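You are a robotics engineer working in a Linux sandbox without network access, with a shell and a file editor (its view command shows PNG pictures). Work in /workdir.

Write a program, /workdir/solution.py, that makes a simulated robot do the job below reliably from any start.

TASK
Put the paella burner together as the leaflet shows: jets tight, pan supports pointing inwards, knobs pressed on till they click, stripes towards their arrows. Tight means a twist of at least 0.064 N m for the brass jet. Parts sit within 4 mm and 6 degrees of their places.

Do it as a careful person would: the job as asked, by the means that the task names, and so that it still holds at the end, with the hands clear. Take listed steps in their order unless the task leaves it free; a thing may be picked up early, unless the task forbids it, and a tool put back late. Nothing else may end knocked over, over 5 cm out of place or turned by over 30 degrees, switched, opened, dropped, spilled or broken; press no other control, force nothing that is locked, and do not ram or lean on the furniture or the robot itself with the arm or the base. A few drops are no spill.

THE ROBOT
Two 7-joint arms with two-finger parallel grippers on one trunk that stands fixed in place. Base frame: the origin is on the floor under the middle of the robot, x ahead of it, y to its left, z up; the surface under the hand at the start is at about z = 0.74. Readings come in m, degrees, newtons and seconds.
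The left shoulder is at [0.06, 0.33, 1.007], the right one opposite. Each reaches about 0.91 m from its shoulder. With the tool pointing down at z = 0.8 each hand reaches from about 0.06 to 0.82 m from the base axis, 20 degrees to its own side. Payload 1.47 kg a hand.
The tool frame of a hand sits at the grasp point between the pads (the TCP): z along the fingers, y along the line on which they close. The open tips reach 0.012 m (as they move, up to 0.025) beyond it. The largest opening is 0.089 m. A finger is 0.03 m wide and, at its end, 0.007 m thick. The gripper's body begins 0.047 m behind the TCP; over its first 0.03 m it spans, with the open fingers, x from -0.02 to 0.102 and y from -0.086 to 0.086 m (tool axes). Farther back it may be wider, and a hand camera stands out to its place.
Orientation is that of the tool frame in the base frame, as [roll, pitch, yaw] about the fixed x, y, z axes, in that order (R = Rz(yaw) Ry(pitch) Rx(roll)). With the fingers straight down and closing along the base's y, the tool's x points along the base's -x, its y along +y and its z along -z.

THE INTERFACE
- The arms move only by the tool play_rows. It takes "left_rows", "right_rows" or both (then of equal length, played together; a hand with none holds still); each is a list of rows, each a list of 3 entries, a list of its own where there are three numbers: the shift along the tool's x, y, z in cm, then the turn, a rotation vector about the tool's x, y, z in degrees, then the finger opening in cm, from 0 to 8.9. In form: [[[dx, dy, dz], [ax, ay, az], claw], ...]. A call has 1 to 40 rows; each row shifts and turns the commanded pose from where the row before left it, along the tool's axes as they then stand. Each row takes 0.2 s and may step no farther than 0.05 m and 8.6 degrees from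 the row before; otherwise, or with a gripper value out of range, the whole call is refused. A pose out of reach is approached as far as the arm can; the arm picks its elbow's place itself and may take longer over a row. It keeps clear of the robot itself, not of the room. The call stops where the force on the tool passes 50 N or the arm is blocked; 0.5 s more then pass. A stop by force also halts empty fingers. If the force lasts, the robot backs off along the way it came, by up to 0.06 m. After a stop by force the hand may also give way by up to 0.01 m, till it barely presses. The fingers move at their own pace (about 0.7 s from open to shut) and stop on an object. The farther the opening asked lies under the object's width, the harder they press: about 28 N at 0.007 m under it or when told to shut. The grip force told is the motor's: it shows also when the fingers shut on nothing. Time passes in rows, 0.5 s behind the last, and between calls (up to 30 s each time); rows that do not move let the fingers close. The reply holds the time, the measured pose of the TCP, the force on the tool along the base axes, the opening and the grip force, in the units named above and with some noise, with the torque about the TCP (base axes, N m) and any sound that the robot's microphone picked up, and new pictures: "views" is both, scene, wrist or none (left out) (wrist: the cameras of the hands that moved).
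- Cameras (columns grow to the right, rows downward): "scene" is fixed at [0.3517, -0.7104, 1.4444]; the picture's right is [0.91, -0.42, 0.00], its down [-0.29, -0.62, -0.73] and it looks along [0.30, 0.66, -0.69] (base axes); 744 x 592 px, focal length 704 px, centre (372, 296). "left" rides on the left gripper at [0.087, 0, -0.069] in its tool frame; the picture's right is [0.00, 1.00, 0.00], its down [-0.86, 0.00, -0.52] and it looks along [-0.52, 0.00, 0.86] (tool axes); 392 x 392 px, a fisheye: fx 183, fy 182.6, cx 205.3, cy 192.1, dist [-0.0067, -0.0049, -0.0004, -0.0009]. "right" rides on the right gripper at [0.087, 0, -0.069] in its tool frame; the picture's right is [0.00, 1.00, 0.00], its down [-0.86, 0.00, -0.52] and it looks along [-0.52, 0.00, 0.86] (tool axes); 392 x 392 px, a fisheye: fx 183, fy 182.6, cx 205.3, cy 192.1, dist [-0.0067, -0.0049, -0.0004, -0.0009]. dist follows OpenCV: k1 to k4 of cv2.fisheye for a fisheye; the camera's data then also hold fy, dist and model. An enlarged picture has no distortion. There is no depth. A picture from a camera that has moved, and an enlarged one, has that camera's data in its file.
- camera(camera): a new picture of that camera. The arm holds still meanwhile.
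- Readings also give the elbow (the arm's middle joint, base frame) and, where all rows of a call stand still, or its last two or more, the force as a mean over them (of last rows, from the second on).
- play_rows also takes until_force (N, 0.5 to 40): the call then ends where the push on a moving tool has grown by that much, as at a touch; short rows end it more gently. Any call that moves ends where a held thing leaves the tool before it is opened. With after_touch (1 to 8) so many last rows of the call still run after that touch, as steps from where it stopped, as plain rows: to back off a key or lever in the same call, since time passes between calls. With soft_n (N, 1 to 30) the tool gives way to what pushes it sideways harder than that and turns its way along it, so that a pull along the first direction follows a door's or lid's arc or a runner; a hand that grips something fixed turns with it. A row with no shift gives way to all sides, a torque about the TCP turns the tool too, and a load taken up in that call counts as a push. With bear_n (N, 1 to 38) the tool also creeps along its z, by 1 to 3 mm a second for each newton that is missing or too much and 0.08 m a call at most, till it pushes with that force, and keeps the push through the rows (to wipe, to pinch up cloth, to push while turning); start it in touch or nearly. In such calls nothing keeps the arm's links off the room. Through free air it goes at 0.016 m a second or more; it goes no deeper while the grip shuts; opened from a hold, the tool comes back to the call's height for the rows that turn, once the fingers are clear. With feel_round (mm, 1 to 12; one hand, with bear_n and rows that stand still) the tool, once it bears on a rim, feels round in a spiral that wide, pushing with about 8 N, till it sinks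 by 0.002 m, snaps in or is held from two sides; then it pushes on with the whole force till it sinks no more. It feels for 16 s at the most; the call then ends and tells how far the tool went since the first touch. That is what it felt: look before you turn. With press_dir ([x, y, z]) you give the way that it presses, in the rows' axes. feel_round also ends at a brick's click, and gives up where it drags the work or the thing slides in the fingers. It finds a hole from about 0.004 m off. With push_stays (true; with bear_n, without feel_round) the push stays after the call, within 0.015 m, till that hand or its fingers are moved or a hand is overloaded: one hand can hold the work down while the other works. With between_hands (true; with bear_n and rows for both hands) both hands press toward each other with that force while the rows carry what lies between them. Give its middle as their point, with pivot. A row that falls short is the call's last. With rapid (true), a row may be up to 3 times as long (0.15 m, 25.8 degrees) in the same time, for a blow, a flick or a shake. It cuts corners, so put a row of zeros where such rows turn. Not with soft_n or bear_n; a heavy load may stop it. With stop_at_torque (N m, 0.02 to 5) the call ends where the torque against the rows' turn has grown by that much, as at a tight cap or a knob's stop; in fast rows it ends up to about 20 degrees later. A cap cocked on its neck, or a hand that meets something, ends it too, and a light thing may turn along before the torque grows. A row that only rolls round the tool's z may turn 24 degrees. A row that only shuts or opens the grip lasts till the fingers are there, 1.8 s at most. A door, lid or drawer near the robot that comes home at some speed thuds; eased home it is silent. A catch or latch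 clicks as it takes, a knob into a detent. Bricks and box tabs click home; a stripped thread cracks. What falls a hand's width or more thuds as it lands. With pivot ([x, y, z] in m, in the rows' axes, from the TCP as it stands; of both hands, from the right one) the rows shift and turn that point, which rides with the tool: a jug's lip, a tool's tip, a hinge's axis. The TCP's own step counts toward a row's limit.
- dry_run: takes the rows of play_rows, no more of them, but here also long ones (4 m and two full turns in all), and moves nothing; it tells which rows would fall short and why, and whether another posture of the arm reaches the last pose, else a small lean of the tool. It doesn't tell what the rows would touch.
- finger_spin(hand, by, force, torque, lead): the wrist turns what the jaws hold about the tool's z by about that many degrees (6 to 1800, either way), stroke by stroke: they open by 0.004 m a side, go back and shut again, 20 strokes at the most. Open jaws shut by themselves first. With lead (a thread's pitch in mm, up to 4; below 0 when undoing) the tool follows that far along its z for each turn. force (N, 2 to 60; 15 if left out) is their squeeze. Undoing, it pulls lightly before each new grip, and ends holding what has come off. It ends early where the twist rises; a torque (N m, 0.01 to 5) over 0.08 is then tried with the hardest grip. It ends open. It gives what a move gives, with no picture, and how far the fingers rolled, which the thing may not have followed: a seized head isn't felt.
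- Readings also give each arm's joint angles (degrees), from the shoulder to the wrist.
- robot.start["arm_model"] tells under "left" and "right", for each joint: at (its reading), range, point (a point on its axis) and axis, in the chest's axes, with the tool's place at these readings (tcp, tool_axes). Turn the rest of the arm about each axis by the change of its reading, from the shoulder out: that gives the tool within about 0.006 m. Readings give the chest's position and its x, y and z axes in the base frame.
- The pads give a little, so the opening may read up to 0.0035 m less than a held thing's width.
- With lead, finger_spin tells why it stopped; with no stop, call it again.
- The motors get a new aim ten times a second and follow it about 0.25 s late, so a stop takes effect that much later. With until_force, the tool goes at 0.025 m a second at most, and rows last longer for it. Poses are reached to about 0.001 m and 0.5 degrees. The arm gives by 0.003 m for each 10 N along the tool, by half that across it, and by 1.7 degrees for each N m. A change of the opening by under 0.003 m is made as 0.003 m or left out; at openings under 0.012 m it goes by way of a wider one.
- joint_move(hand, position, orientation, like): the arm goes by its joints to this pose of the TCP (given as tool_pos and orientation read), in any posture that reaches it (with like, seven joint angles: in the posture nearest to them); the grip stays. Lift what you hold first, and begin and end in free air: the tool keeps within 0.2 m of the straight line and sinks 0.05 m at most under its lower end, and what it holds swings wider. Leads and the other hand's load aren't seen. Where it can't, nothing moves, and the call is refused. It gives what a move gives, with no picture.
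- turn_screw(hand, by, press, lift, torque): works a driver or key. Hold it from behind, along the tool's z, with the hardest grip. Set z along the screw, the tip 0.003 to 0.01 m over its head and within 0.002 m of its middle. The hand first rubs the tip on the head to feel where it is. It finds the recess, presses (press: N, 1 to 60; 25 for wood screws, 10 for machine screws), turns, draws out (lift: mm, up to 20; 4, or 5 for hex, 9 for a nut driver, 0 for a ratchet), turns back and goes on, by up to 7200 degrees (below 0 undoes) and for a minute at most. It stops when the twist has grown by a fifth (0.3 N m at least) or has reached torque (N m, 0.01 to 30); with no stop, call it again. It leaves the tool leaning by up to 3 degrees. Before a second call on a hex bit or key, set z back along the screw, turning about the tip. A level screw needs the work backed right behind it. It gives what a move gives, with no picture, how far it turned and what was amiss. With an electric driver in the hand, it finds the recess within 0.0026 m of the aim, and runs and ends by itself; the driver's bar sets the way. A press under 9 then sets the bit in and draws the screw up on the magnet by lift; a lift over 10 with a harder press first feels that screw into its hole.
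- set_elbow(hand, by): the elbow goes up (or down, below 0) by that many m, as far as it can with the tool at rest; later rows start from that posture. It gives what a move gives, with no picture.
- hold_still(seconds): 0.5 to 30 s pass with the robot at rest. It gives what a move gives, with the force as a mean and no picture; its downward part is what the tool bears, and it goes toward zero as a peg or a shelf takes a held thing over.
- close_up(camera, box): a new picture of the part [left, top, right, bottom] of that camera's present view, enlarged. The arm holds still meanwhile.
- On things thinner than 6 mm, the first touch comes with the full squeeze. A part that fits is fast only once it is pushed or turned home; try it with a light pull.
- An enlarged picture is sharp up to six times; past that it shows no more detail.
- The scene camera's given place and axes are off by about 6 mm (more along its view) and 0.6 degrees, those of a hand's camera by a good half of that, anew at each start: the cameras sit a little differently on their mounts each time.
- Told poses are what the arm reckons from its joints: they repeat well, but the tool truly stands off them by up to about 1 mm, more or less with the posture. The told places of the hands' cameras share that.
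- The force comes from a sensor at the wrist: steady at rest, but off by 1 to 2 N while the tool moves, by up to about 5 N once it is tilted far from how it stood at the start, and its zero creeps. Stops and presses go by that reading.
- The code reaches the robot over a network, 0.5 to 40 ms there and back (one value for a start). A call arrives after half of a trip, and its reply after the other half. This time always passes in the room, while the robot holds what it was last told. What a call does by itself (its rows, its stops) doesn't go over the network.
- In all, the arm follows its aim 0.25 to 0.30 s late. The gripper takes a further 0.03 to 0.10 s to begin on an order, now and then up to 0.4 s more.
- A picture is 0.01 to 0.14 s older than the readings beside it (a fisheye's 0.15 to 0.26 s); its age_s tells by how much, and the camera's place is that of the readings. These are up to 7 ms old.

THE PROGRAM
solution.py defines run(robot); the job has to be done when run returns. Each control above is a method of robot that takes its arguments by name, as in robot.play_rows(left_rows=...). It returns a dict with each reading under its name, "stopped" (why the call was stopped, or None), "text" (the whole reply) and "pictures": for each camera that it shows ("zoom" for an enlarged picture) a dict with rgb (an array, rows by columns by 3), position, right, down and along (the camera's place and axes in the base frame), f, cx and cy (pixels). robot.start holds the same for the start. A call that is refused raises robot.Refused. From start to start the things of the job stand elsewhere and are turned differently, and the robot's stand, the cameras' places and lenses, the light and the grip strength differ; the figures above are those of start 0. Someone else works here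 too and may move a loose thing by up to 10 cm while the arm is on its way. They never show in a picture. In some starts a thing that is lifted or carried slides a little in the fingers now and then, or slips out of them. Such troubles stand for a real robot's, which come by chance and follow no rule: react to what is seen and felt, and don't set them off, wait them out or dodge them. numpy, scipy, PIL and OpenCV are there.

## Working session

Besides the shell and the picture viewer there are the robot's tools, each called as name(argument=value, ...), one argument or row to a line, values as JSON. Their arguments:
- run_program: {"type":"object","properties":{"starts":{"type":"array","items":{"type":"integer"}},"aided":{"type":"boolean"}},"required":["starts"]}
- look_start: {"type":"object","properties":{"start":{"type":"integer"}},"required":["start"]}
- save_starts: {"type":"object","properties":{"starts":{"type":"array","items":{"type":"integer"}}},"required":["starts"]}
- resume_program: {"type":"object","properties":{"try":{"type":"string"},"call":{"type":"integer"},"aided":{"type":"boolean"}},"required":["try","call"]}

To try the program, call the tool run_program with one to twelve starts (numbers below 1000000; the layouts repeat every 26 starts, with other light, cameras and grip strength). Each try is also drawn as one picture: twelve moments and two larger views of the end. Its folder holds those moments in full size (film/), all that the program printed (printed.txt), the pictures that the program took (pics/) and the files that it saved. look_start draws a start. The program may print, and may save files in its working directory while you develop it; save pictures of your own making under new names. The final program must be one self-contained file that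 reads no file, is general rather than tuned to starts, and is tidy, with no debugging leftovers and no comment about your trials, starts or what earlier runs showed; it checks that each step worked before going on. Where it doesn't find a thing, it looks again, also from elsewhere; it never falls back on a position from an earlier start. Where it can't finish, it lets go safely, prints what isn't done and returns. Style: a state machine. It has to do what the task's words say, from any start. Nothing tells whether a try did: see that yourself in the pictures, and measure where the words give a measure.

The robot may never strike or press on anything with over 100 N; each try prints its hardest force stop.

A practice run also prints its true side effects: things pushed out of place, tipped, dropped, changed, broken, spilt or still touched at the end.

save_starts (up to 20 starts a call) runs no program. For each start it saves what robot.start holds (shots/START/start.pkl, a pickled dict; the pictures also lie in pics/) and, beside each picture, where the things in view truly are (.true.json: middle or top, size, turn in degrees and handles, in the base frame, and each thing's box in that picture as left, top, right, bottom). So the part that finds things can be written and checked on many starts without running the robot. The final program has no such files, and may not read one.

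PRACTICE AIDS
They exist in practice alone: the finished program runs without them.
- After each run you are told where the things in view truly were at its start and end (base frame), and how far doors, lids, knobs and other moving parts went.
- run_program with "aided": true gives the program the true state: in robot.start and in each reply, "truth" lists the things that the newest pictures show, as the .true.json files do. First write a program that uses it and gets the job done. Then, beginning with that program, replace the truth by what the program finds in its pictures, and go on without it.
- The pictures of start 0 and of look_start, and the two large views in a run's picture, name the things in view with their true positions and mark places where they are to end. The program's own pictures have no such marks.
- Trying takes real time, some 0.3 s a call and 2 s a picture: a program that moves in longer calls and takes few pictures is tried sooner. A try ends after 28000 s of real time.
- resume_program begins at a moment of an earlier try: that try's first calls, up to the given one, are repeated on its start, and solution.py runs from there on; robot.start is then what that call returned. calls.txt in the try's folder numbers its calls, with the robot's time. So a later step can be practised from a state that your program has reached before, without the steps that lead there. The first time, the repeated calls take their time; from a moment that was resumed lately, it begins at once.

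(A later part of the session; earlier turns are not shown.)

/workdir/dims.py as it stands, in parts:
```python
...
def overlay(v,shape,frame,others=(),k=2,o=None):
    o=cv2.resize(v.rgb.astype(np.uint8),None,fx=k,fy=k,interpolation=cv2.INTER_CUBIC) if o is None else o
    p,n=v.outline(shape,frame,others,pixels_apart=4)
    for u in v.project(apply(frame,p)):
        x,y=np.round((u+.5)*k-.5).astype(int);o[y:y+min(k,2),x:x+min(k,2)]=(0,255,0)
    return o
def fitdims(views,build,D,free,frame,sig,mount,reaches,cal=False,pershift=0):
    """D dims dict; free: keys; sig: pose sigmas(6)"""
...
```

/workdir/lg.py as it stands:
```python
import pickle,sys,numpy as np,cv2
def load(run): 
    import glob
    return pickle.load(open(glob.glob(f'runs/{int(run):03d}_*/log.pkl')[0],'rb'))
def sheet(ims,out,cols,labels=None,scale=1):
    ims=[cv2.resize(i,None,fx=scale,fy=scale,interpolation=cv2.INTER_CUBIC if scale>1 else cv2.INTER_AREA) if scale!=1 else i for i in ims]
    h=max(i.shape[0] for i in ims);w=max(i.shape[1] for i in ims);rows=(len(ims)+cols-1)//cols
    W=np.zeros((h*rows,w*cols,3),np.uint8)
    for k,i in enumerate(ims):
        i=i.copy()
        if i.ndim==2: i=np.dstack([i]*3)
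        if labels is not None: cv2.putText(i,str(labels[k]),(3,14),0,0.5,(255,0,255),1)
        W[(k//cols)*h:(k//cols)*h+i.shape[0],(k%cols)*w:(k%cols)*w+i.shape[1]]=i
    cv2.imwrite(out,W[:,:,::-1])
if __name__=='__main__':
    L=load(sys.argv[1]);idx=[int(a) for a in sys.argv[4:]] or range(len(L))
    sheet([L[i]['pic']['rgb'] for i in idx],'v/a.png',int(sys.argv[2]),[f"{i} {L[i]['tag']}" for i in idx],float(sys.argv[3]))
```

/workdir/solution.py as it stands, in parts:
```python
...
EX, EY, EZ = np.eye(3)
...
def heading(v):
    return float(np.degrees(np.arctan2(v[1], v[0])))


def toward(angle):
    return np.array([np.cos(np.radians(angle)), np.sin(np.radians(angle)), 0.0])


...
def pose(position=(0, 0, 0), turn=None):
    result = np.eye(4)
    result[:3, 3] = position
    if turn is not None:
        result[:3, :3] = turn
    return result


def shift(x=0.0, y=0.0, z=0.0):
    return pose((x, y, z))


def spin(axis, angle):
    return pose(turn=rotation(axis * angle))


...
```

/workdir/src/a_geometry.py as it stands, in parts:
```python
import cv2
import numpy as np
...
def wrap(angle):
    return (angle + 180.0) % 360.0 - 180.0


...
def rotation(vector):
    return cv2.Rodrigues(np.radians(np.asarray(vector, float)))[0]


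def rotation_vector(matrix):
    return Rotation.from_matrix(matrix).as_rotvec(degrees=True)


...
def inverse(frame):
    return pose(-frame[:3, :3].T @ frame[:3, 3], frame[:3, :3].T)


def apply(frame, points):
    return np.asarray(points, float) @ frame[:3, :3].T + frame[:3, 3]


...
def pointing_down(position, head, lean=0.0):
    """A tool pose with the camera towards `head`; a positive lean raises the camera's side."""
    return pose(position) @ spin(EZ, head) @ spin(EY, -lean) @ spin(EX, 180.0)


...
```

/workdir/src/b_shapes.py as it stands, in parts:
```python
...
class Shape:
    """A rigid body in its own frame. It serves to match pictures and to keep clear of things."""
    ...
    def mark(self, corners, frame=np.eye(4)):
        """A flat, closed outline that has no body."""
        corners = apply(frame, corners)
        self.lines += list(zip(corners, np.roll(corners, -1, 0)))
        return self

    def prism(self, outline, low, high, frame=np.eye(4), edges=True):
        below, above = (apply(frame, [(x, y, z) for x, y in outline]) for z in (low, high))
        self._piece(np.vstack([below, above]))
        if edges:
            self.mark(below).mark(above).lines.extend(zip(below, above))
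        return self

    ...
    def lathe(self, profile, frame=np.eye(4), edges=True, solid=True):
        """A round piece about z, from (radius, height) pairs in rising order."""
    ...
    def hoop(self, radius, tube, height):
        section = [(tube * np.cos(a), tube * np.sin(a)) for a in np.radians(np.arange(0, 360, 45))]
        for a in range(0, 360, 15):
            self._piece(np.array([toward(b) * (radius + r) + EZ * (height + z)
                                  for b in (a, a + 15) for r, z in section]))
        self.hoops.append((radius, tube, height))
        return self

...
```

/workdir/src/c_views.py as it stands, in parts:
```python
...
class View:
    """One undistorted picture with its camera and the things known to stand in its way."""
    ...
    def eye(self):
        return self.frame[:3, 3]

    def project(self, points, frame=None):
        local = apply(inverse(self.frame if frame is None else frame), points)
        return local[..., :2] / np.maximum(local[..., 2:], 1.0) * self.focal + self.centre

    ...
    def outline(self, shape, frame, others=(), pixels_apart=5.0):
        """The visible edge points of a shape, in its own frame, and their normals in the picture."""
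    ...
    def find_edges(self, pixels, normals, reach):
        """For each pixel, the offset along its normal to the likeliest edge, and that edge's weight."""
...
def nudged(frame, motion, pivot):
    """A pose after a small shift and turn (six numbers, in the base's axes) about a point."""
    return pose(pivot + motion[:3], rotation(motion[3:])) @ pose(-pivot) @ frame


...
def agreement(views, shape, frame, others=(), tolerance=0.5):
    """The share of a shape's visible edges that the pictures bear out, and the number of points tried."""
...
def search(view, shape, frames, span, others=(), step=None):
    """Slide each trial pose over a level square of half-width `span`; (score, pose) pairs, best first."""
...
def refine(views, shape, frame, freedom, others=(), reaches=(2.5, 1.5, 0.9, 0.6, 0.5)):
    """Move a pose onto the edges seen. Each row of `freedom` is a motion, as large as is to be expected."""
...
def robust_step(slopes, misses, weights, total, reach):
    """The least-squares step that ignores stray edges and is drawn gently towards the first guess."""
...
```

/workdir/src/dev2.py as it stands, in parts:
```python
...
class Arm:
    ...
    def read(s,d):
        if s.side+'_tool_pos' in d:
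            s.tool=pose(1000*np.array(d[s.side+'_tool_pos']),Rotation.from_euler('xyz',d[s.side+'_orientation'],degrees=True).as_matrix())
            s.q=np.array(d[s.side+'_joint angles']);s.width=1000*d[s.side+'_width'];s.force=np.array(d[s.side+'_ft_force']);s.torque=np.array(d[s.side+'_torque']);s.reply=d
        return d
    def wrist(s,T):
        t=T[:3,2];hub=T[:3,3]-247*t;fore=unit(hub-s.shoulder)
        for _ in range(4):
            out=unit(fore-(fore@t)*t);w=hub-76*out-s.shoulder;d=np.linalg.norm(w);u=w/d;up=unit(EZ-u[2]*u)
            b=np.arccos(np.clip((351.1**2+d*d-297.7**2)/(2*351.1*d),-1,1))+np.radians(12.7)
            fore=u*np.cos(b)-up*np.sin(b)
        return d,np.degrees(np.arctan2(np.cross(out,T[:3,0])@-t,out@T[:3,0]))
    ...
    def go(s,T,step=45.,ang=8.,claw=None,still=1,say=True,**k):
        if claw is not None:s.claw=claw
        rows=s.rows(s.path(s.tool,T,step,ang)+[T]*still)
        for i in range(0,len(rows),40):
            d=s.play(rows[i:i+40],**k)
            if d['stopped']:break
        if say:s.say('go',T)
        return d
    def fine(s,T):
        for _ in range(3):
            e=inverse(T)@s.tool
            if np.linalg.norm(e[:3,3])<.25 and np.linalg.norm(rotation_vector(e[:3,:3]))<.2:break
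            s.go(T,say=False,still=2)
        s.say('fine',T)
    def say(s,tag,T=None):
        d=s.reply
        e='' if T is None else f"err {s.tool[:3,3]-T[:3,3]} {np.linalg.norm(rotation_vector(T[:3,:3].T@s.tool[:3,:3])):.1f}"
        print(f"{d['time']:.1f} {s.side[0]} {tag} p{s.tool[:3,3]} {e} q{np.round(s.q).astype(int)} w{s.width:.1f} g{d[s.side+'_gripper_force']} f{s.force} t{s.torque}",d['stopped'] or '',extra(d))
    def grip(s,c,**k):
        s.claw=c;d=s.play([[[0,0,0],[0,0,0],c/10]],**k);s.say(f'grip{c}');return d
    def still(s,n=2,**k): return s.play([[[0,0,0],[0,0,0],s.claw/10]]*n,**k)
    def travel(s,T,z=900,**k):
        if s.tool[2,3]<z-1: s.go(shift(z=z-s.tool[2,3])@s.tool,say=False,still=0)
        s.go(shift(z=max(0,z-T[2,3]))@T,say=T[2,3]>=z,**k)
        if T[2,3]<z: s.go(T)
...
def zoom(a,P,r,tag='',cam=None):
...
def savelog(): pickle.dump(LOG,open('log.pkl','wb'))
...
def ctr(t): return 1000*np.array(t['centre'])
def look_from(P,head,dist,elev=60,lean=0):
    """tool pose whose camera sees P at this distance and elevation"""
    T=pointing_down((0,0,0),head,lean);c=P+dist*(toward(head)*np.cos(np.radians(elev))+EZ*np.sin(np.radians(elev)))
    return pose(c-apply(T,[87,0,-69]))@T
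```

View /workdir/v/a.png

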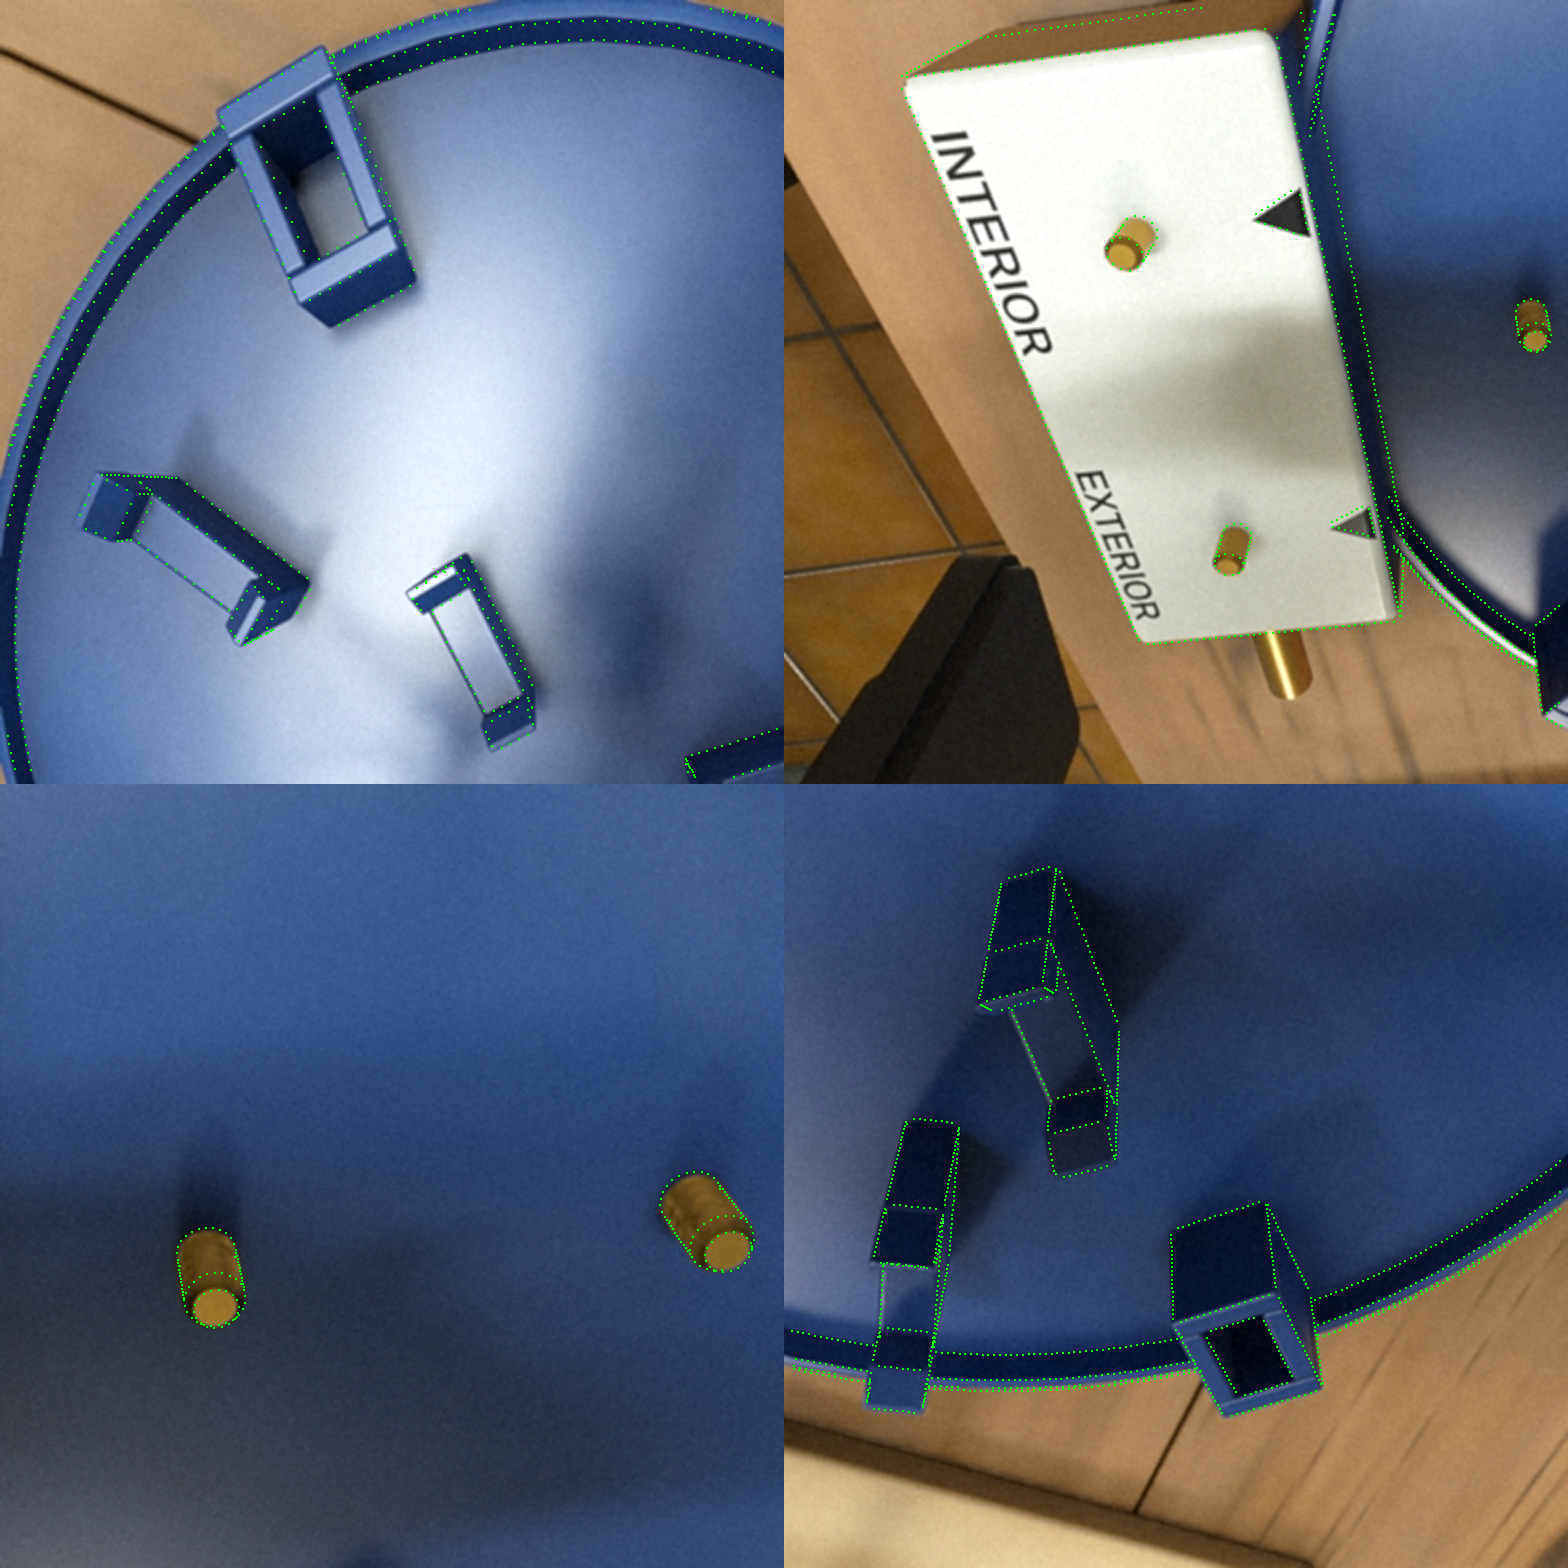

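```bash
cd /workdir
cat > /tmp/f.py <<'EOF'
exec(open('/workdir/dims.py').read())
L=load(7);D,S,M=pickle.load(open('/tmp/st.pkl','rb'));ims=[]
def G(D): globals().update({'_'+k:v for k,v in D.items()})
def jet(D):
    G(D);return Shape().lathe([(_r,0),(_r,_a),(_n,_b),(_n,_c),(_t,_h)])
def knob(D):
    G(D);return Shape().lathe([(_r,0),(_r,_a)]).box((-_w,_w),(-_l,_l),(_a,_h)).mark([(-_s,_s0,_h),(_s,_s0,_h),(_s,_s1,_h),(-_s,_s1,_h)])
def sup(D):
    G(D);return Shape().box((-_p,_p),(-_t,_t),(30,_h)).prism([(-_p,_u),(-_p,_h2),(-_e,_h3),(-_e,_v)],-_t,_t,spin(EX,90)).box((-_hx,_hx),(-_hy,_hy),(0,_hz))
def col(D):
    G(D);return Shape().lathe([(_r,0),(_r,_h)]).mark([toward(a)*_i+EZ*_h for a in range(0,360,15)])
def ring(D):
    G(D);return Shape().hoop(_R,_t,_z).box((-_w,_w),(_y0,_y1),(0,_h))
def best(V,sh,Fs,span):
    F=search(V[0],sh,Fs,span)[0][1];return refine(V,sh,F,np.diag([3,3,1,0,0,5.]))
Z=751
V=[View(L[i]['pic'],M) for i in (24,25,26)];D=dict(r=8,a=20,n=5,b=22,c=31,t=3.3,h=34)
F=best(V,jet(D),[pose([555,-276,Z+8])@spin(EZ,a)@spin(EY,90)@shift(z=-17) for a in range(0,360,10)],4)
D,F,_=fitdims(V,jet,D,list(D),F,np.array([2,2,2,0,0,2.]),M,[1.5,1,.8,.6,.5,.4,.3]);print(heading(F[:3,2]));ims+=[overlay(V[1],jet(D),F,k=1)]
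V=[View(L[i]['pic'],M) for i in (27,28,29)];D=dict(r=15,a=8,w=5.5,l=14,h=24,s=1.5,s0=2,s1=13)
F=best(V,knob(D),[pose([504,-260,Z])@spin(EZ,a) for a in (-66,)],4)
D,F,_=fitdims(V,knob,D,list(D),F,np.array([2,2,2,0,0,2.]),M,[1.5,1,.8,.6,.5,.4,.3]);ims+=[overlay(V[1],knob(D),F,k=1)]
V=[View(L[i]['pic'],M) for i in (31,30,32,33)];D=dict(p=8,t=5,h=76,u=56,h2=76,h3=74,v=66,e=56,hx=12.3,hy=9.3,hz=30)
F=best(V,sup(D),[pose([607,-399,Z])@spin(EZ,-93)@shift(x=24)],4)
D,F,_=fitdims(V,sup,D,list(D),F,np.array([2,2,2,0,2,2.]),M,[3,3,2,1.5,1,.8,.6,.5,.4,.3]);ims+=[overlay(V[i],sup(D),F,k=1) for i in (0,3)]
V=[View(L[i]['pic']) for i in (34,35,36)];D=dict(r=12,i=8.7,h=24)
F=pose([424,263,750])
D,F,ML=fitdims(V,col,D,list(D),F,np.array([2,2,2,0,0,0.]),np.eye(4),[4,4,3,2,1.5,1,.8,.6,.5,.4,.3],cal=True);ims+=[overlay(V[2],col(D),F,k=1)]
V=[View(L[i]['pic'],ML) for i in range(37,43)];D=dict(R=45,t=8,z=10,w=17,y0=-57,y1=-33,h=22)
D,F,ML=fitdims(V,ring,D,list(D),pose([618,305,750])@spin(EZ,-92),np.array([2,2,2,1,1,2.]),ML,[3,3,2,1.5,1,.8,.6,.5,.4,.3],cal=True);ims+=[overlay(V[3],ring(D),F,k=1)]
V=[View(L[i]['pic'],ML) for i in range(43,49)];D=dict(R=92,t=8,z=10,w=17,y0=-104,y1=-80,h=22)
D,F,ML=fitdims(V,ring,D,list(D),pose([634,320,750])@spin(EZ,-39),np.array([2,2,2,1,1,2.]),ML,[3,3,2,1.5,1,.8,.6,.5,.4,.3],cal=True);ims+=[overlay(V[i],ring(D),F,k=1) for i in (0,1)]
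sheet(ims,'v/a.png',4)
EOF
time python3 /tmp/f.py
```

```text
{'r': 7.8, 'a': 20.01, 'n': 4.73, 'b': 22.01, 'c': 32.35, 't': 3.42, 'h': 33.99}
pose [ 568.04 -267.36  759.71] [ 111.08   28.61 -111.08] mount [-0.87 -0.15  4.61] [-0.14  0.17 -0.3 ] med res 0.08263657651322194 0.8722014925373134
-151.1105620970627
{'r': 14.96, 'a': 8.78, 'w': 4.82, 'l': 14.03, 'h': 24.21, 's': 1.65, 's0': 1.82, 's1': 13.75}
pose [ 502.08 -258.96  752.12] [  0.     0.   -65.67] mount [-0.87 -0.15  4.61] [-0.14  0.17 -0.3 ] med res 0.06853064461532436 0.8835057158410452
{'p': 7.59, 't': 4.69, 'h': 76.51, 'u': 56.43, 'h2': 75.9, 'h3': 74.87, 'v': 65.56, 'e': 55.37, 'hx': 10.57, 'hy': 9.33, 'hz': 29.47}
pose [ 604.09 -420.66  751.31] [  0.1   -0.09 -92.92] mount [-0.87 -0.15  4.61] [-0.14  0.17 -0.3 ] med res 0.14933303519243635 0.9054505005561735
{'r': 10.54, 'i': 10.62, 'h': 25.17}
pose [424.37 263.1  750.23] [0. 0. 0.] mount [-1.68 -1.24 -0.32] [-0.3   1.24  0.76] med res 0.10401219401037332 0.4662309368191721
{'R': 45.91, 't': 8.89, 'z': 9.82, 'w': 19.18, 'y0': -57.15, 'y1': -33.82, 'h': 22.62}
pose [617.37 304.52 750.38] [ -0.14  -0.71 -91.15] mount [ 1.52  2.41 -0.4 ] [ 1.26  0.66 -0.08] med res 0.10851067782648663 0.9181494661921709
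{'R': 93.46, 't': 9.07, 'z': 6.7, 'w': 19.2, 'y0': -105.05, 'y1': -81.3, 'h': 19.65}
pose [634.66 320.42 751.17] [ -0.01  -0.43 -39.1 ] mount [ 2.09 -1.3   0.26] [ 0.33  0.43 -0.2 ] med res 0.12783045080857144 0.8669456066945607
real	0m4.008s
user	0m4.050s
sys	0m0.113s
```

View /workdir/v/a.png

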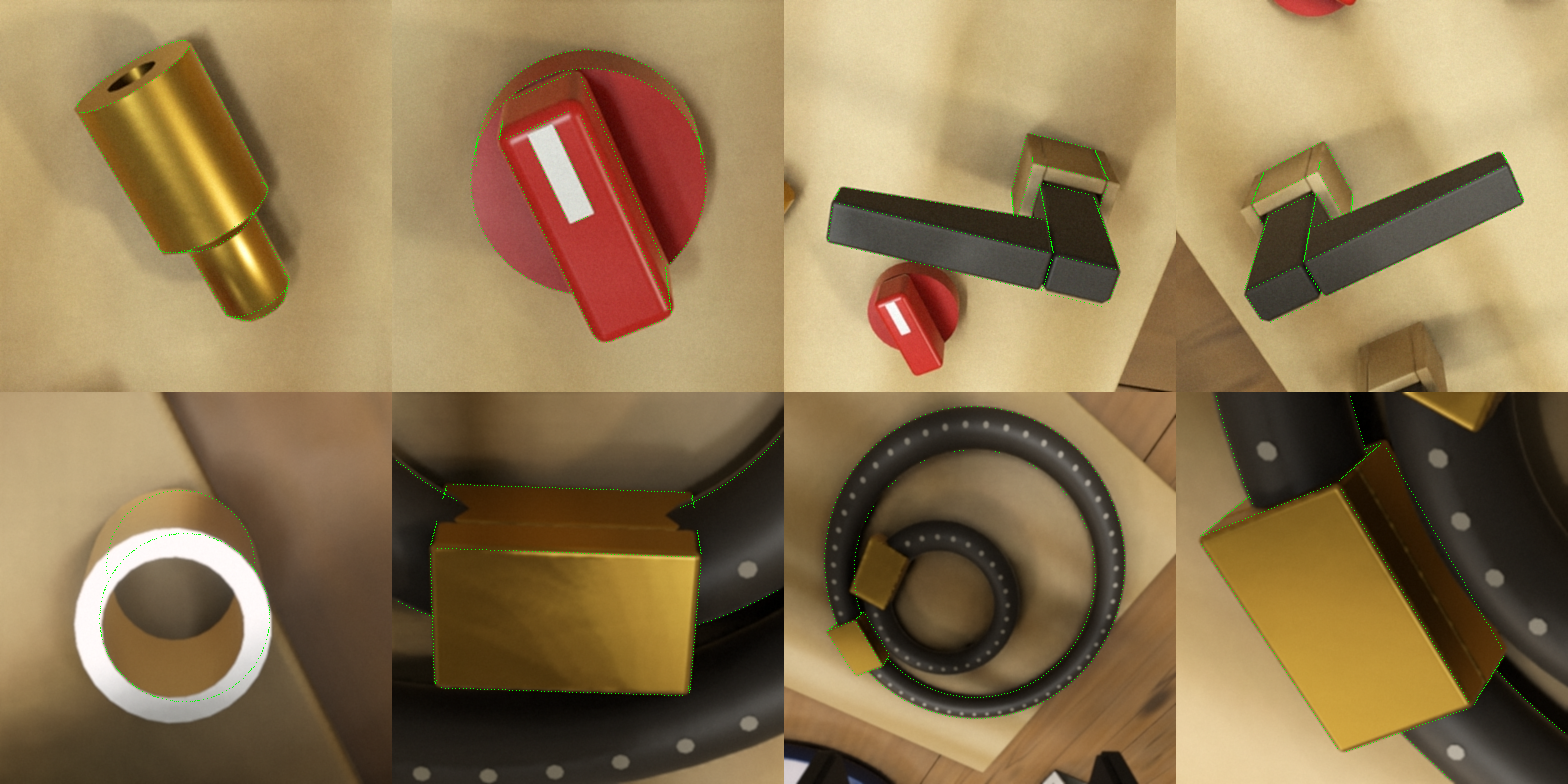

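```bash
cd /workdir
cat > src/d_parts.py <<'EOF'


# ----------------------------------------------------------------------------------------------
# The burner kit. The stand's origin is on the table under the dish's middle, its x axis points
# away from the valve block. A part's origin is on its underside, its z axis is up when fitted.
# ----------------------------------------------------------------------------------------------

TABLE_LEVEL = 740.0
BOARD_THICKNESS = 10.0
DISH_FLOOR, STUD_TOP, BLOCK_TOP, SPINDLE_TOP, SOCKET_TOP, RING_BED = 20.0, 31.0, 37.0, 45.5, 44.0, 44.0
RING_RADIUS = {"small ring": 45.0, "large ring": 92.0}
STUDS = [shift(-45.0, 0, DISH_FLOOR), shift(-92.0, 0, DISH_FLOOR)]
SPINDLES = [shift(-153.0, y, BLOCK_TOP) for y in (32.0, -32.0)]
SOCKETS = [spin(EZ, angle) @ shift(117.0, 0, DISH_FLOOR) for angle in (45, -45, 135, -135)]


def stand_shape():
    shape = Shape().lathe([(134.6, 8), (134.6, DISH_FLOOR)], edges=False)
    shape.lathe([(134.6, 26.5)], solid=False).lathe([(131.7, DISH_FLOOR), (131.7, 26.7)], solid=False)
    for a in range(0, 360, 15):
        shape.prism([toward(b)[:2] * r for b in (a, a + 15) for r in (133, 134.6)], 8, 26.5, edges=False)
    shape.box((-180.8, -125.1), (-59.8, 59.8), (0, BLOCK_TOP), edges=False)
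    shape.mark([(-180.8, -59.8, 37), (-125.1, -59.8, 37), (-125.1, 59.8, 37), (-180.8, 59.8, 37)])
    shape.box((-159, -147), (-90, -59), (16, 30), edges=False)
    for stud in STUDS:
        shape.lathe([(2.9, 0), (2.9, 9.2), (2.1, STUD_TOP - DISH_FLOOR)], stud)
    for spindle in SPINDLES:
        shape.lathe([(2.7, 0), (2.7, SPINDLE_TOP - BLOCK_TOP)], spindle)
        shape.mark([(17.5, 0, 0.2), (26.4, -4.3, 0.2), (26.4, 4.3, 0.2)], spindle)
    for socket in SOCKETS:
        shape.box((-12.2, 12.2), (-9.2, 9.2), (0, 24), socket)
        shape.mark([(-8.3, -5.2, 24), (8.3, -5.2, 24), (8.3, 5.2, 24), (-8.3, 5.2, 24)], socket)
    for radius, angle in ((45, 50), (45, -50), (92, 75), (92, -75)):
        saddle = spin(EZ, angle) @ shift(x=radius)
        shape.box((-15.8, 15.8), (-4.6, 4.6), (DISH_FLOOR, 43.5), saddle)
        for s in (1, -1):
            shape.prism([(s * 11.2, 43.5), (s * 15.8, 43.5), (s * 15.8, 57), (s * 11.2, 52.3)], -4.6, 4.6,
                        saddle @ spin(EX, 90))
    return shape


def ring_shape(radius):
    """The brass block lies towards -x, with its hole underneath."""
    return Shape().hoop(radius, 9.0, 9.0).box((-radius - 11.8, -radius + 11.8), (-19, 19), (0, 22))


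def collar_shape():
    shape = Shape().lathe([(12, 0), (12, 24)])
    return shape.lathe([(8.7, 0)], solid=False).lathe([(8.7, 24)], solid=False)


def knob_shape():
    """The stripe lies towards +x."""
    shape = Shape().lathe([(15, 0), (15, 9)]).box((-14, 14), (-4.8, 4.8), (9, 24))
    return shape.mark([(1.8, -1.65, 24.1), (13.7, -1.65, 24.1), (13.7, 1.65, 24.1), (1.8, 1.65, 24.1)])


def support_shape():
    """The arm points towards -x."""
    shape = Shape().box((-7.7, 7.7), (-4.7, 4.7), (0, 76))
    return shape.prism([(-7.7, 56), (-7.7, 75.7), (-55.5, 75), (-55.5, 65.5)], -4.7, 4.7, spin(EX, 90))


SHAPES = {
    "stand": stand_shape(),
    "jet": Shape().lathe([(7.8, 0), (7.8, 20), (4.75, 22), (4.75, 32.3), (3.4, 34)]),
    "collar": collar_shape(),
    "small ring": ring_shape(RING_RADIUS["small ring"]),
    "large ring": ring_shape(RING_RADIUS["large ring"]),
    "support": support_shape(),
    "knob": knob_shape(),
    "holder": Shape().box((-12.5, 12.5), (-9.5, 9.5), (0, 30)),
    "board": Shape().box((-160, 160), (-135, 135), (0, BOARD_THICKNESS)),
}


# ----------------------------------------------------------------------------------------------
# The gripper, in the tool frame.
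# ----------------------------------------------------------------------------------------------

CAMERA_PLACE = np.array([87.0, 0.0, -69.0])
PAD_HALF_WIDTH = 15.5


def tip_length(opening):
    """How far the finger tips reach beyond the grasp point."""
    return 12.0 + 55.0 * (np.sqrt(1 - ((opening - 18.0) / 110.0) ** 2) - 0.7644)


@functools.lru_cache(maxsize=64)
def gripper_shape(opening):
    half, tip = opening / 2, tip_length(opening)
    shape = Shape()
    for s in (1, -1):
        shape.box((-PAD_HALF_WIDTH, PAD_HALF_WIDTH), (s * half, s * (half + 7)), (tip - 38, tip))
        shape.box((-8, 8), (s * (half + 7), s * (half + 14.5)), (tip - 40, tip - 7))
        link = [(half + 3, tip - 40), (half + 16, tip - 38), (half + 43, tip - 70), (half + 43, tip - 84), (20, -85)]
        shape.prism([(s * y, z) for y, z in link], -11, 11, pose(turn=np.c_[EY, EZ, EX]))
    shape.prism([(-22, -47), (22, -47), (38, -150), (-38, -150)], -52, 52, spin(EX, 90))
    shape.box((-55, -33), (-25, 25), (-120, -80))
    shape.prism([(72, -75), (92, -63), (108, -86), (88, -98)], -13, 13, spin(EX, 90))
    return shape
EOF
sed -i 's/^import cv2/import functools\n\nimport cv2/' src/a_geometry.py
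cat >> src/c_views.py <<'EOF'


def calibrate(views, guesses, shape, mount):
    """Find where a camera truly sits on its hand, and a fixed shape's pose, from views from several sides."""
    body_freedom = np.diag([5.0, 5.0, 0.3, 0.0, 0.0, 2.0])
    mount_freedom = np.diag([4.0, 4.0, 4.0, 0.5, 0.5, 0.5])
    frame, total, first = guesses[0], np.zeros(12), [view.frame for view in views]

    def remount(motion):
        return mount @ pose(motion[:3], rotation(motion[3:]))

    for round_, reach in enumerate((12.0, 6.0, 2.0, 1.2, 0.8, 0.6, 0.5)):
        slopes, misses, weights = [], [], []
        for view, guess, first_frame in zip(views, guesses, first):
            view.frame = view.told @ mount
            points, normals = view.outline(shape, frame)
            world, scale = apply(frame, points), view.scale(frame[:3, 3])
            pixels = view.project(world)
            if round_ < 2:
                found = ((view.project(apply(guess, points), first_frame) - pixels) * normals).sum(1)
                weight = np.ones(len(found))
            else:
                found, weight = view.find_edges(pixels, normals, max(1.5, reach * scale))
            moved = [view.project(apply(nudged(frame, 0.01 * m, frame[:3, 3]), points)) for m in body_freedom]
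            moved += [view.project(world, view.told @ remount(0.01 * m)) for m in mount_freedom]
            slopes.append(np.stack([((m - pixels) * normals).sum(1) * 100 / scale for m in moved], 1))
            misses.append(found / scale)
            weights.append(weight)
        step = robust_step(np.vstack(slopes), np.concatenate(misses), np.concatenate(weights), total, reach)
        total += step
        frame, mount = nudged(frame, step[:6] @ body_freedom, frame[:3, 3]), remount(step[6:] @ mount_freedom)
    for view in views:
        view.frame = view.told @ mount
    return frame, mount
EOF
cat >> src/dev2.py <<'EOF'
import builtins
_f=open('log.txt','w')
def print(*a): builtins.print(*a,file=_f,flush=True)
def view(a,P,r,tag=''):
    return View(zoom(a,P,r,tag),getattr(a,'mount',np.eye(4)),[(gripper_shape(round(a.width)),a.tool.copy())])
def calib(a,S):
    V=[];G=[];az=heading(S[:3,3]-a.shoulder)
    for dh,z,x in ((-110,140,-80),(0,140,-80),(110,140,-80),(60,100,-110),(-20,150,-20)):
        a.travel(pointing_down(apply(S,[x,0,z]),az+dh),z=0,still=2)
        v=view(a,apply(S,[x-15,0,25]),85,'cal');V.append(v)
        G.append(search(v,SHAPES['stand'],[S@spin(EZ,d) for d in (-1,0,1)],9,step=.75)[0][1])
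    a.S,a.mount=calibrate(V,G,SHAPES['stand'],np.eye(4))
    print('cal',a.S[:3,3],heading(a.S[:3,0]),a.mount[:3,3],rotation_vector(a.mount[:3,:3]),[agreement([v],SHAPES['stand'],a.S) for v in V])
def tell(robot,*names):
    d=robot.camera(camera='scene')
    print('   TRUTH',[(t['name'],t['centre'],t['yaw'],t['tilt']) for t in d['truth'] if any(n in t['name'] for n in names)])
def Z(dz): return shift(z=dz)
EOF
cat > /tmp/e.py <<'EOF'
def run(robot):
    R=Arm(robot,'right');L=Arm(robot,'left');tr=robot.start['truth']
    g=lambda n:[t for t in tr if t['name']==n]
    st=g('burner stand')[0];S=pose(np.r_[ctr(st)[:2],740])@spin(EZ,st['yaw']+90)@shift(x=23)
    try:
        L.travel(pointing_down([450,450,950],0))
        calib(R,S);S=R.S
        T=pointing_down(apply(S,[0,0,20+25+8]),0);R.go(T,claw=0);R.fine(T)
        for st_ in (2.,.5):
            R.go(Z(-14)@T,step=st_,until_force=2,still=0);R.still(3);R.say('after');R.fine(T)
        # a jet
        t=g('brass jet')[1];P=ctr(t)
        R.travel(look_from(P,0,165,75),z=880,claw=89);R.still();v1=view(R,P,35)
        R.go(look_from(P,60,170,50),still=2);v2=view(R,P,35)
        F=search(v1,SHAPES['jet'],[pose(P)@spin(EZ,a)@spin(EY,90)@Z(-17) for a in range(0,360,10)],5)[0][1]
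        F=refine([v1,v2],SHAPES['jet'],F,np.diag([3,3,2,0,0,5.]));print('jet',apply(F,[0,0,17]),heading(F[:3,2]),agreement([v1,v2],SHAPES['jet'],F))
        t=g('brass jet')[0];P=ctr(t)
        R.travel(look_from(P,0,165,75),z=880,claw=89);R.still();v1=view(R,P,35)
        R.go(look_from(P,60,170,50),still=2);v2=view(R,P,35)
        F0=search(v1,SHAPES['jet'],[pose(P)@spin(EZ,a)@spin(EY,90)@Z(-17) for a in range(0,360,10)],5)[0][1]
        F0=refine([v1,v2],SHAPES['jet'],F0,np.diag([3,3,2,0,0,5.]));print('jet',apply(F0,[0,0,17]),heading(F0[:3,2]),agreement([v1,v2],SHAPES['jet'],F0))
        # move jet 0 from above to the dish, nozzle towards the robot's right shoulder
        h=heading(F0[:3,2]);h=h if abs(wrap(h))<90 else h+180
        T=pointing_down(apply(F0,[0,0,10])+EZ*(25-6.5),h);G=inverse(F0)@T
        R.travel(Z(30)@T,claw=32);R.fine(Z(10)@T);R.go(T,step=3,until_force=4);R.grip(0);R.go(Z(40)@T)
        view(R,apply(R.tool,[0,0,18]),30,'held')
        F1=pose([520,-200,750+8])@spin(EZ,-120)@spin(EY,90)@Z(-17);F1[2,3]=F0[2,3]
        R.travel(Z(10)@F1@G,z=880);R.go(Z(-1.5)@F1@G,step=1,until_force=2,still=0);R.grip(30);R.go(Z(50)@R.tool)
        v=view(R,apply(F1,[0,0,17]),35);F1=search(v,SHAPES['jet'],[F1],12)[0][1];F1=refine([v],SHAPES['jet'],F1,np.diag([3,3,0,0,0,5.]));print('jet',apply(F1,[0,0,17]),heading(F1[:3,2]),agreement([v],SHAPES['jet'],F1))
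        u=F1[:3,2];c1=apply(F1,[0,0,16])-EZ*6.5
        T=pointing_down((0,0,0),heading(u)+180,58);T[:3,3]=c1-T[:3,:3]@[-15.5,0,25];G=inverse(F1)@T
        R.travel(Z(40)@T,z=860,claw=32);R.fine(Z(10)@T);view(R,apply(F1,[0,0,17]),30,'pre');R.go(T,step=3,until_force=4);R.grip(0);R.go(Z(40)@T)
        view(R,apply(R.tool,[-8,0,18]),30,'held');tell(robot,'jet')
        best=None
        for a in range(0,360,10):
            F2=S@shift(-10,-50,20)@spin(EZ,a);d,tw=R.wrist(F2@G)
            if abs(tw)<125 and (best is None or d<best[0]):best=(d,F2)
        F2=best[1];print('reach',best[0])
        R.travel(Z(10)@F2@G,z=880);view(R,apply(R.tool,[-8,0,18]),30,'held');R.go(Z(-3)@F2@G,step=1,until_force=2,still=0);R.still();R.say('set');R.grip(32);R.go(Z(60)@R.tool);tell(robot,'jet')
        T=pointing_down(F2[:3,3]+EZ*(25+6),0)
        R.go(Z(50)@T,claw=40,still=2);v=view(R,apply(F2,[0,0,17]),35);F2=search(v,SHAPES['jet'],[F2],8)[0][1];F2=refine([v],SHAPES['jet'],F2,np.diag([3,3,0,0,0,0.]));print('jet',apply(inverse(S),F2[:3,3]),agreement([v],SHAPES['jet'],F2))
        T=pointing_down(F2[:3,3]+EZ*(25+6),0);R.fine(Z(30)@T);R.go(T,step=4,until_force=4);R.fine(T);R.grip(0);R.go(Z(40)@T);view(R,apply(R.tool,[0,0,18]),30,'held')
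        T=pointing_down((S@STUDS[0])[:3,3]+EZ*(25+6),0);R.go(Z(40)@T);R.fine(Z(14)@T);view(R,apply(R.tool,[0,0,25]),30,'over')
        R.go(T,step=.5,until_force=3,still=0);R.still(3);R.say('on stud');tell(robot,'jet');view(R,apply(R.tool,[0,0,25]),30,'on')
    finally: savelog()
EOF
cat src/[a-d]_*.py src/dev2.py /tmp/e.py > solution.py
```

```text
(no output)
```

run_program(
  starts=[25],
  aided=true,
)

```text
start 25: the program crashed; ended at 14 s after 3 calls; force stops 0; side effects: none; picture: runs/008_start25/film.png
truly, at the start (base frame, m): burner stand middle [0.571, -0.02, 0.768], turned -93.0 degrees; air collar middle [0.424, 0.263, 0.762], turned -162.0 degrees; large burner ring middle [0.634, 0.32, 0.759], turned -39.0 degrees; air collar middle [0.446, 0.307, 0.762], turned -8.0 degrees; small burner ring middle [0.618, 0.305, 0.759], turned -92.0 degrees; pan support middle [0.683, -0.283, 0.788], turned -93.0 degrees; pan support middle [0.613, -0.279, 0.788], turned -93.0 degrees; pan support middle [0.676, -0.403, 0.788], turned -93.0 degrees; pan support middle [0.607, -0.399, 0.788], turned -93.0 degrees; brass jet middle [0.555, -0.276, 0.758], turned -150.0 degrees; gas knob middle [0.504, -0.26, 0.762], turned -66.0 degrees; brass jet middle [0.573, -0.331, 0.758], turned 151.0 degrees; gas knob middle [0.552, -0.387, 0.762], turned -56.0 degrees; ring board middle [0.575, 0.306, 0.745], turned -92.0 degrees; support board middle [0.565, -0.331, 0.76], turned -93.0 degrees
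truly, at the end (base frame, m): burner stand middle [0.571, -0.02, 0.768], turned -93.0 degrees; air collar middle [0.424, 0.263, 0.762], turned -162.0 degrees; large burner ring middle [0.634, 0.32, 0.759], turned -39.0 degrees; air collar middle [0.446, 0.307, 0.762], turned -8.0 degrees; small burner ring middle [0.618, 0.305, 0.759], turned -92.0 degrees; pan support middle [0.683, -0.283, 0.788], turned -93.0 degrees; pan support middle [0.613, -0.279, 0.788], turned -93.0 degrees; pan support middle [0.676, -0.403, 0.788], turned -93.0 degrees; pan support middle [0.607, -0.399, 0.788], turned -93.0 degrees; brass jet middle [0.555, -0.276, 0.758], turned -150.0 degrees; gas knob middle [0.504, -0.26, 0.762], turned -66.0 degrees; brass jet middle [0.573, -0.331, 0.758], turned 151.0 degrees; gas knob middle [0.552, -0.387, 0.762], turned -56.0 degrees; ring board middle [0.575, 0.306, 0.745], turned -92.0 degrees; support board middle [0.565, -0.331, 0.76], turned -93.0 degrees; burner leaflet middle [0.898, -0.006, 0.873], turned -89.0 degrees
Traceback (most recent call last):
  File "solution.py", line 611, in run
    calib(R,S);S=R.S
    ~~~~~^^^^^
  File "solution.py", line 598, in calib
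    G.append(search(v,SHAPES['stand'],[S@spin(EZ,d) for d in (-1,0,1)],9,step=.75)[0][1])
             ~~~~~~~~~~~~~~~~~~~~~~~~~~~~~~~~~~~~~~~~~~~~~~~~~~~~~~~~~~~~~~~~~~~~~^^^
IndexError: list index out of range
```

```bash
cd /workdir; d=$(ls -d runs/* | tail -1); grep -v " go p.*w88" $d/log.txt | sed 's/  */ /g' | cut -c1-330; tail -2 $d/calls.txt;  python3 lg.py 8 5 0.8 $(seq 9 17)
```

```text
2 14.2 s play_rows
3 14.2 s close_upTraceback (most recent call last):
  File "/workdir/lg.py", line 17, in <module>
    sheet([L[i]['pic']['rgb'] for i in idx],'v/a.png',int(sys.argv[2]),[f"{i} {L[i]['tag']}" for i in idx],float(sys.argv[3]))
           ~^^^
IndexError: list index out of range
```

```bash
cd /workdir; python3 - <<'EOF'
p='src/d_parts.py';s=open(p).read()
s=s.replace("def gripper_shape(opening):","def gripper_shape(opening, camera=False):")
s=s.replace("    shape.prism([(72, -75), (92, -63), (108, -86), (88, -98)], -13, 13, spin(EX, 90))","    if camera:\n        shape.prism([(72, -75), (92, -63), (108, -86), (88, -98)], -13, 13, spin(EX, 90))")
open(p,'w').write(s)
EOF
cat src/[a-d]_*.py src/dev2.py /tmp/e.py > solution.py
cat > show.sh <<'EOF'
#!/bin/bash
d=$(ls -d runs/* | tail -1); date; grep -v " go p.*w88" $d/log.txt | sed 's/  */ /g; s/\[ /[/g; s/ \]/]/g' | cut -c1-${1:-330}; tail -1 $d/calls.txt
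EOF
chmod +x show.sh
```

```text
(no output)
```

run_program(
  starts=[25],
  aided=true,
)

```text
start 25: the program ran to its end; ended at 146 s after 98 calls; force stops 0; side effects: pb jet0 is still touched; picture: runs/009_start25/film.png
truly, at the start (base frame, m): burner stand middle [0.571, -0.02, 0.768], turned -93.0 degrees; air collar middle [0.424, 0.263, 0.762], turned -162.0 degrees; large burner ring middle [0.634, 0.32, 0.759], turned -39.0 degrees; air collar middle [0.446, 0.307, 0.762], turned -8.0 degrees; small burner ring middle [0.618, 0.305, 0.759], turned -92.0 degrees; pan support middle [0.683, -0.283, 0.788], turned -93.0 degrees; pan support middle [0.613, -0.279, 0.788], turned -93.0 degrees; pan support middle [0.676, -0.403, 0.788], turned -93.0 degrees; pan support middle [0.607, -0.399, 0.788], turned -93.0 degrees; brass jet middle [0.555, -0.276, 0.758], turned -150.0 degrees; gas knob middle [0.504, -0.26, 0.762], turned -66.0 degrees; brass jet middle [0.573, -0.331, 0.758], turned 151.0 degrees; gas knob middle [0.552, -0.387, 0.762], turned -56.0 degrees; ring board middle [0.575, 0.306, 0.745], turned -92.0 degrees; support board middle [0.565, -0.331, 0.76], turned -93.0 degrees
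truly, at the end (base frame, m): burner stand middle [0.571, -0.02, 0.768], turned -93.0 degrees; air collar middle [0.424, 0.263, 0.762], turned -162.0 degrees; large burner ring middle [0.634, 0.32, 0.759], turned -39.0 degrees; air collar middle [0.446, 0.307, 0.762], turned -8.0 degrees; small burner ring middle [0.618, 0.305, 0.759], turned -92.0 degrees; pan support middle [0.691, -0.281, 0.787], turned -94.0 degrees; pan support middle [0.621, -0.276, 0.788], turned -94.0 degrees; pan support middle [0.681, -0.401, 0.787], turned -94.0 degrees; pan support middle [0.612, -0.395, 0.787], turned -94.0 degrees; brass jet middle [0.549, -0.018, 0.787], turned 142.0 degrees; gas knob middle [0.512, -0.254, 0.762], turned -67.0 degrees; brass jet middle [0.579, -0.327, 0.758], turned -119.0 degrees; gas knob middle [0.557, -0.382, 0.762], turned -58.0 degrees; ring board middle [0.575, 0.306, 0.745], turned -92.0 degrees; support board middle [0.572, -0.327, 0.76], turned -94.0 degrees; burner leaflet middle [0.898, -0.006, 0.873], turned -89.0 degrees
```

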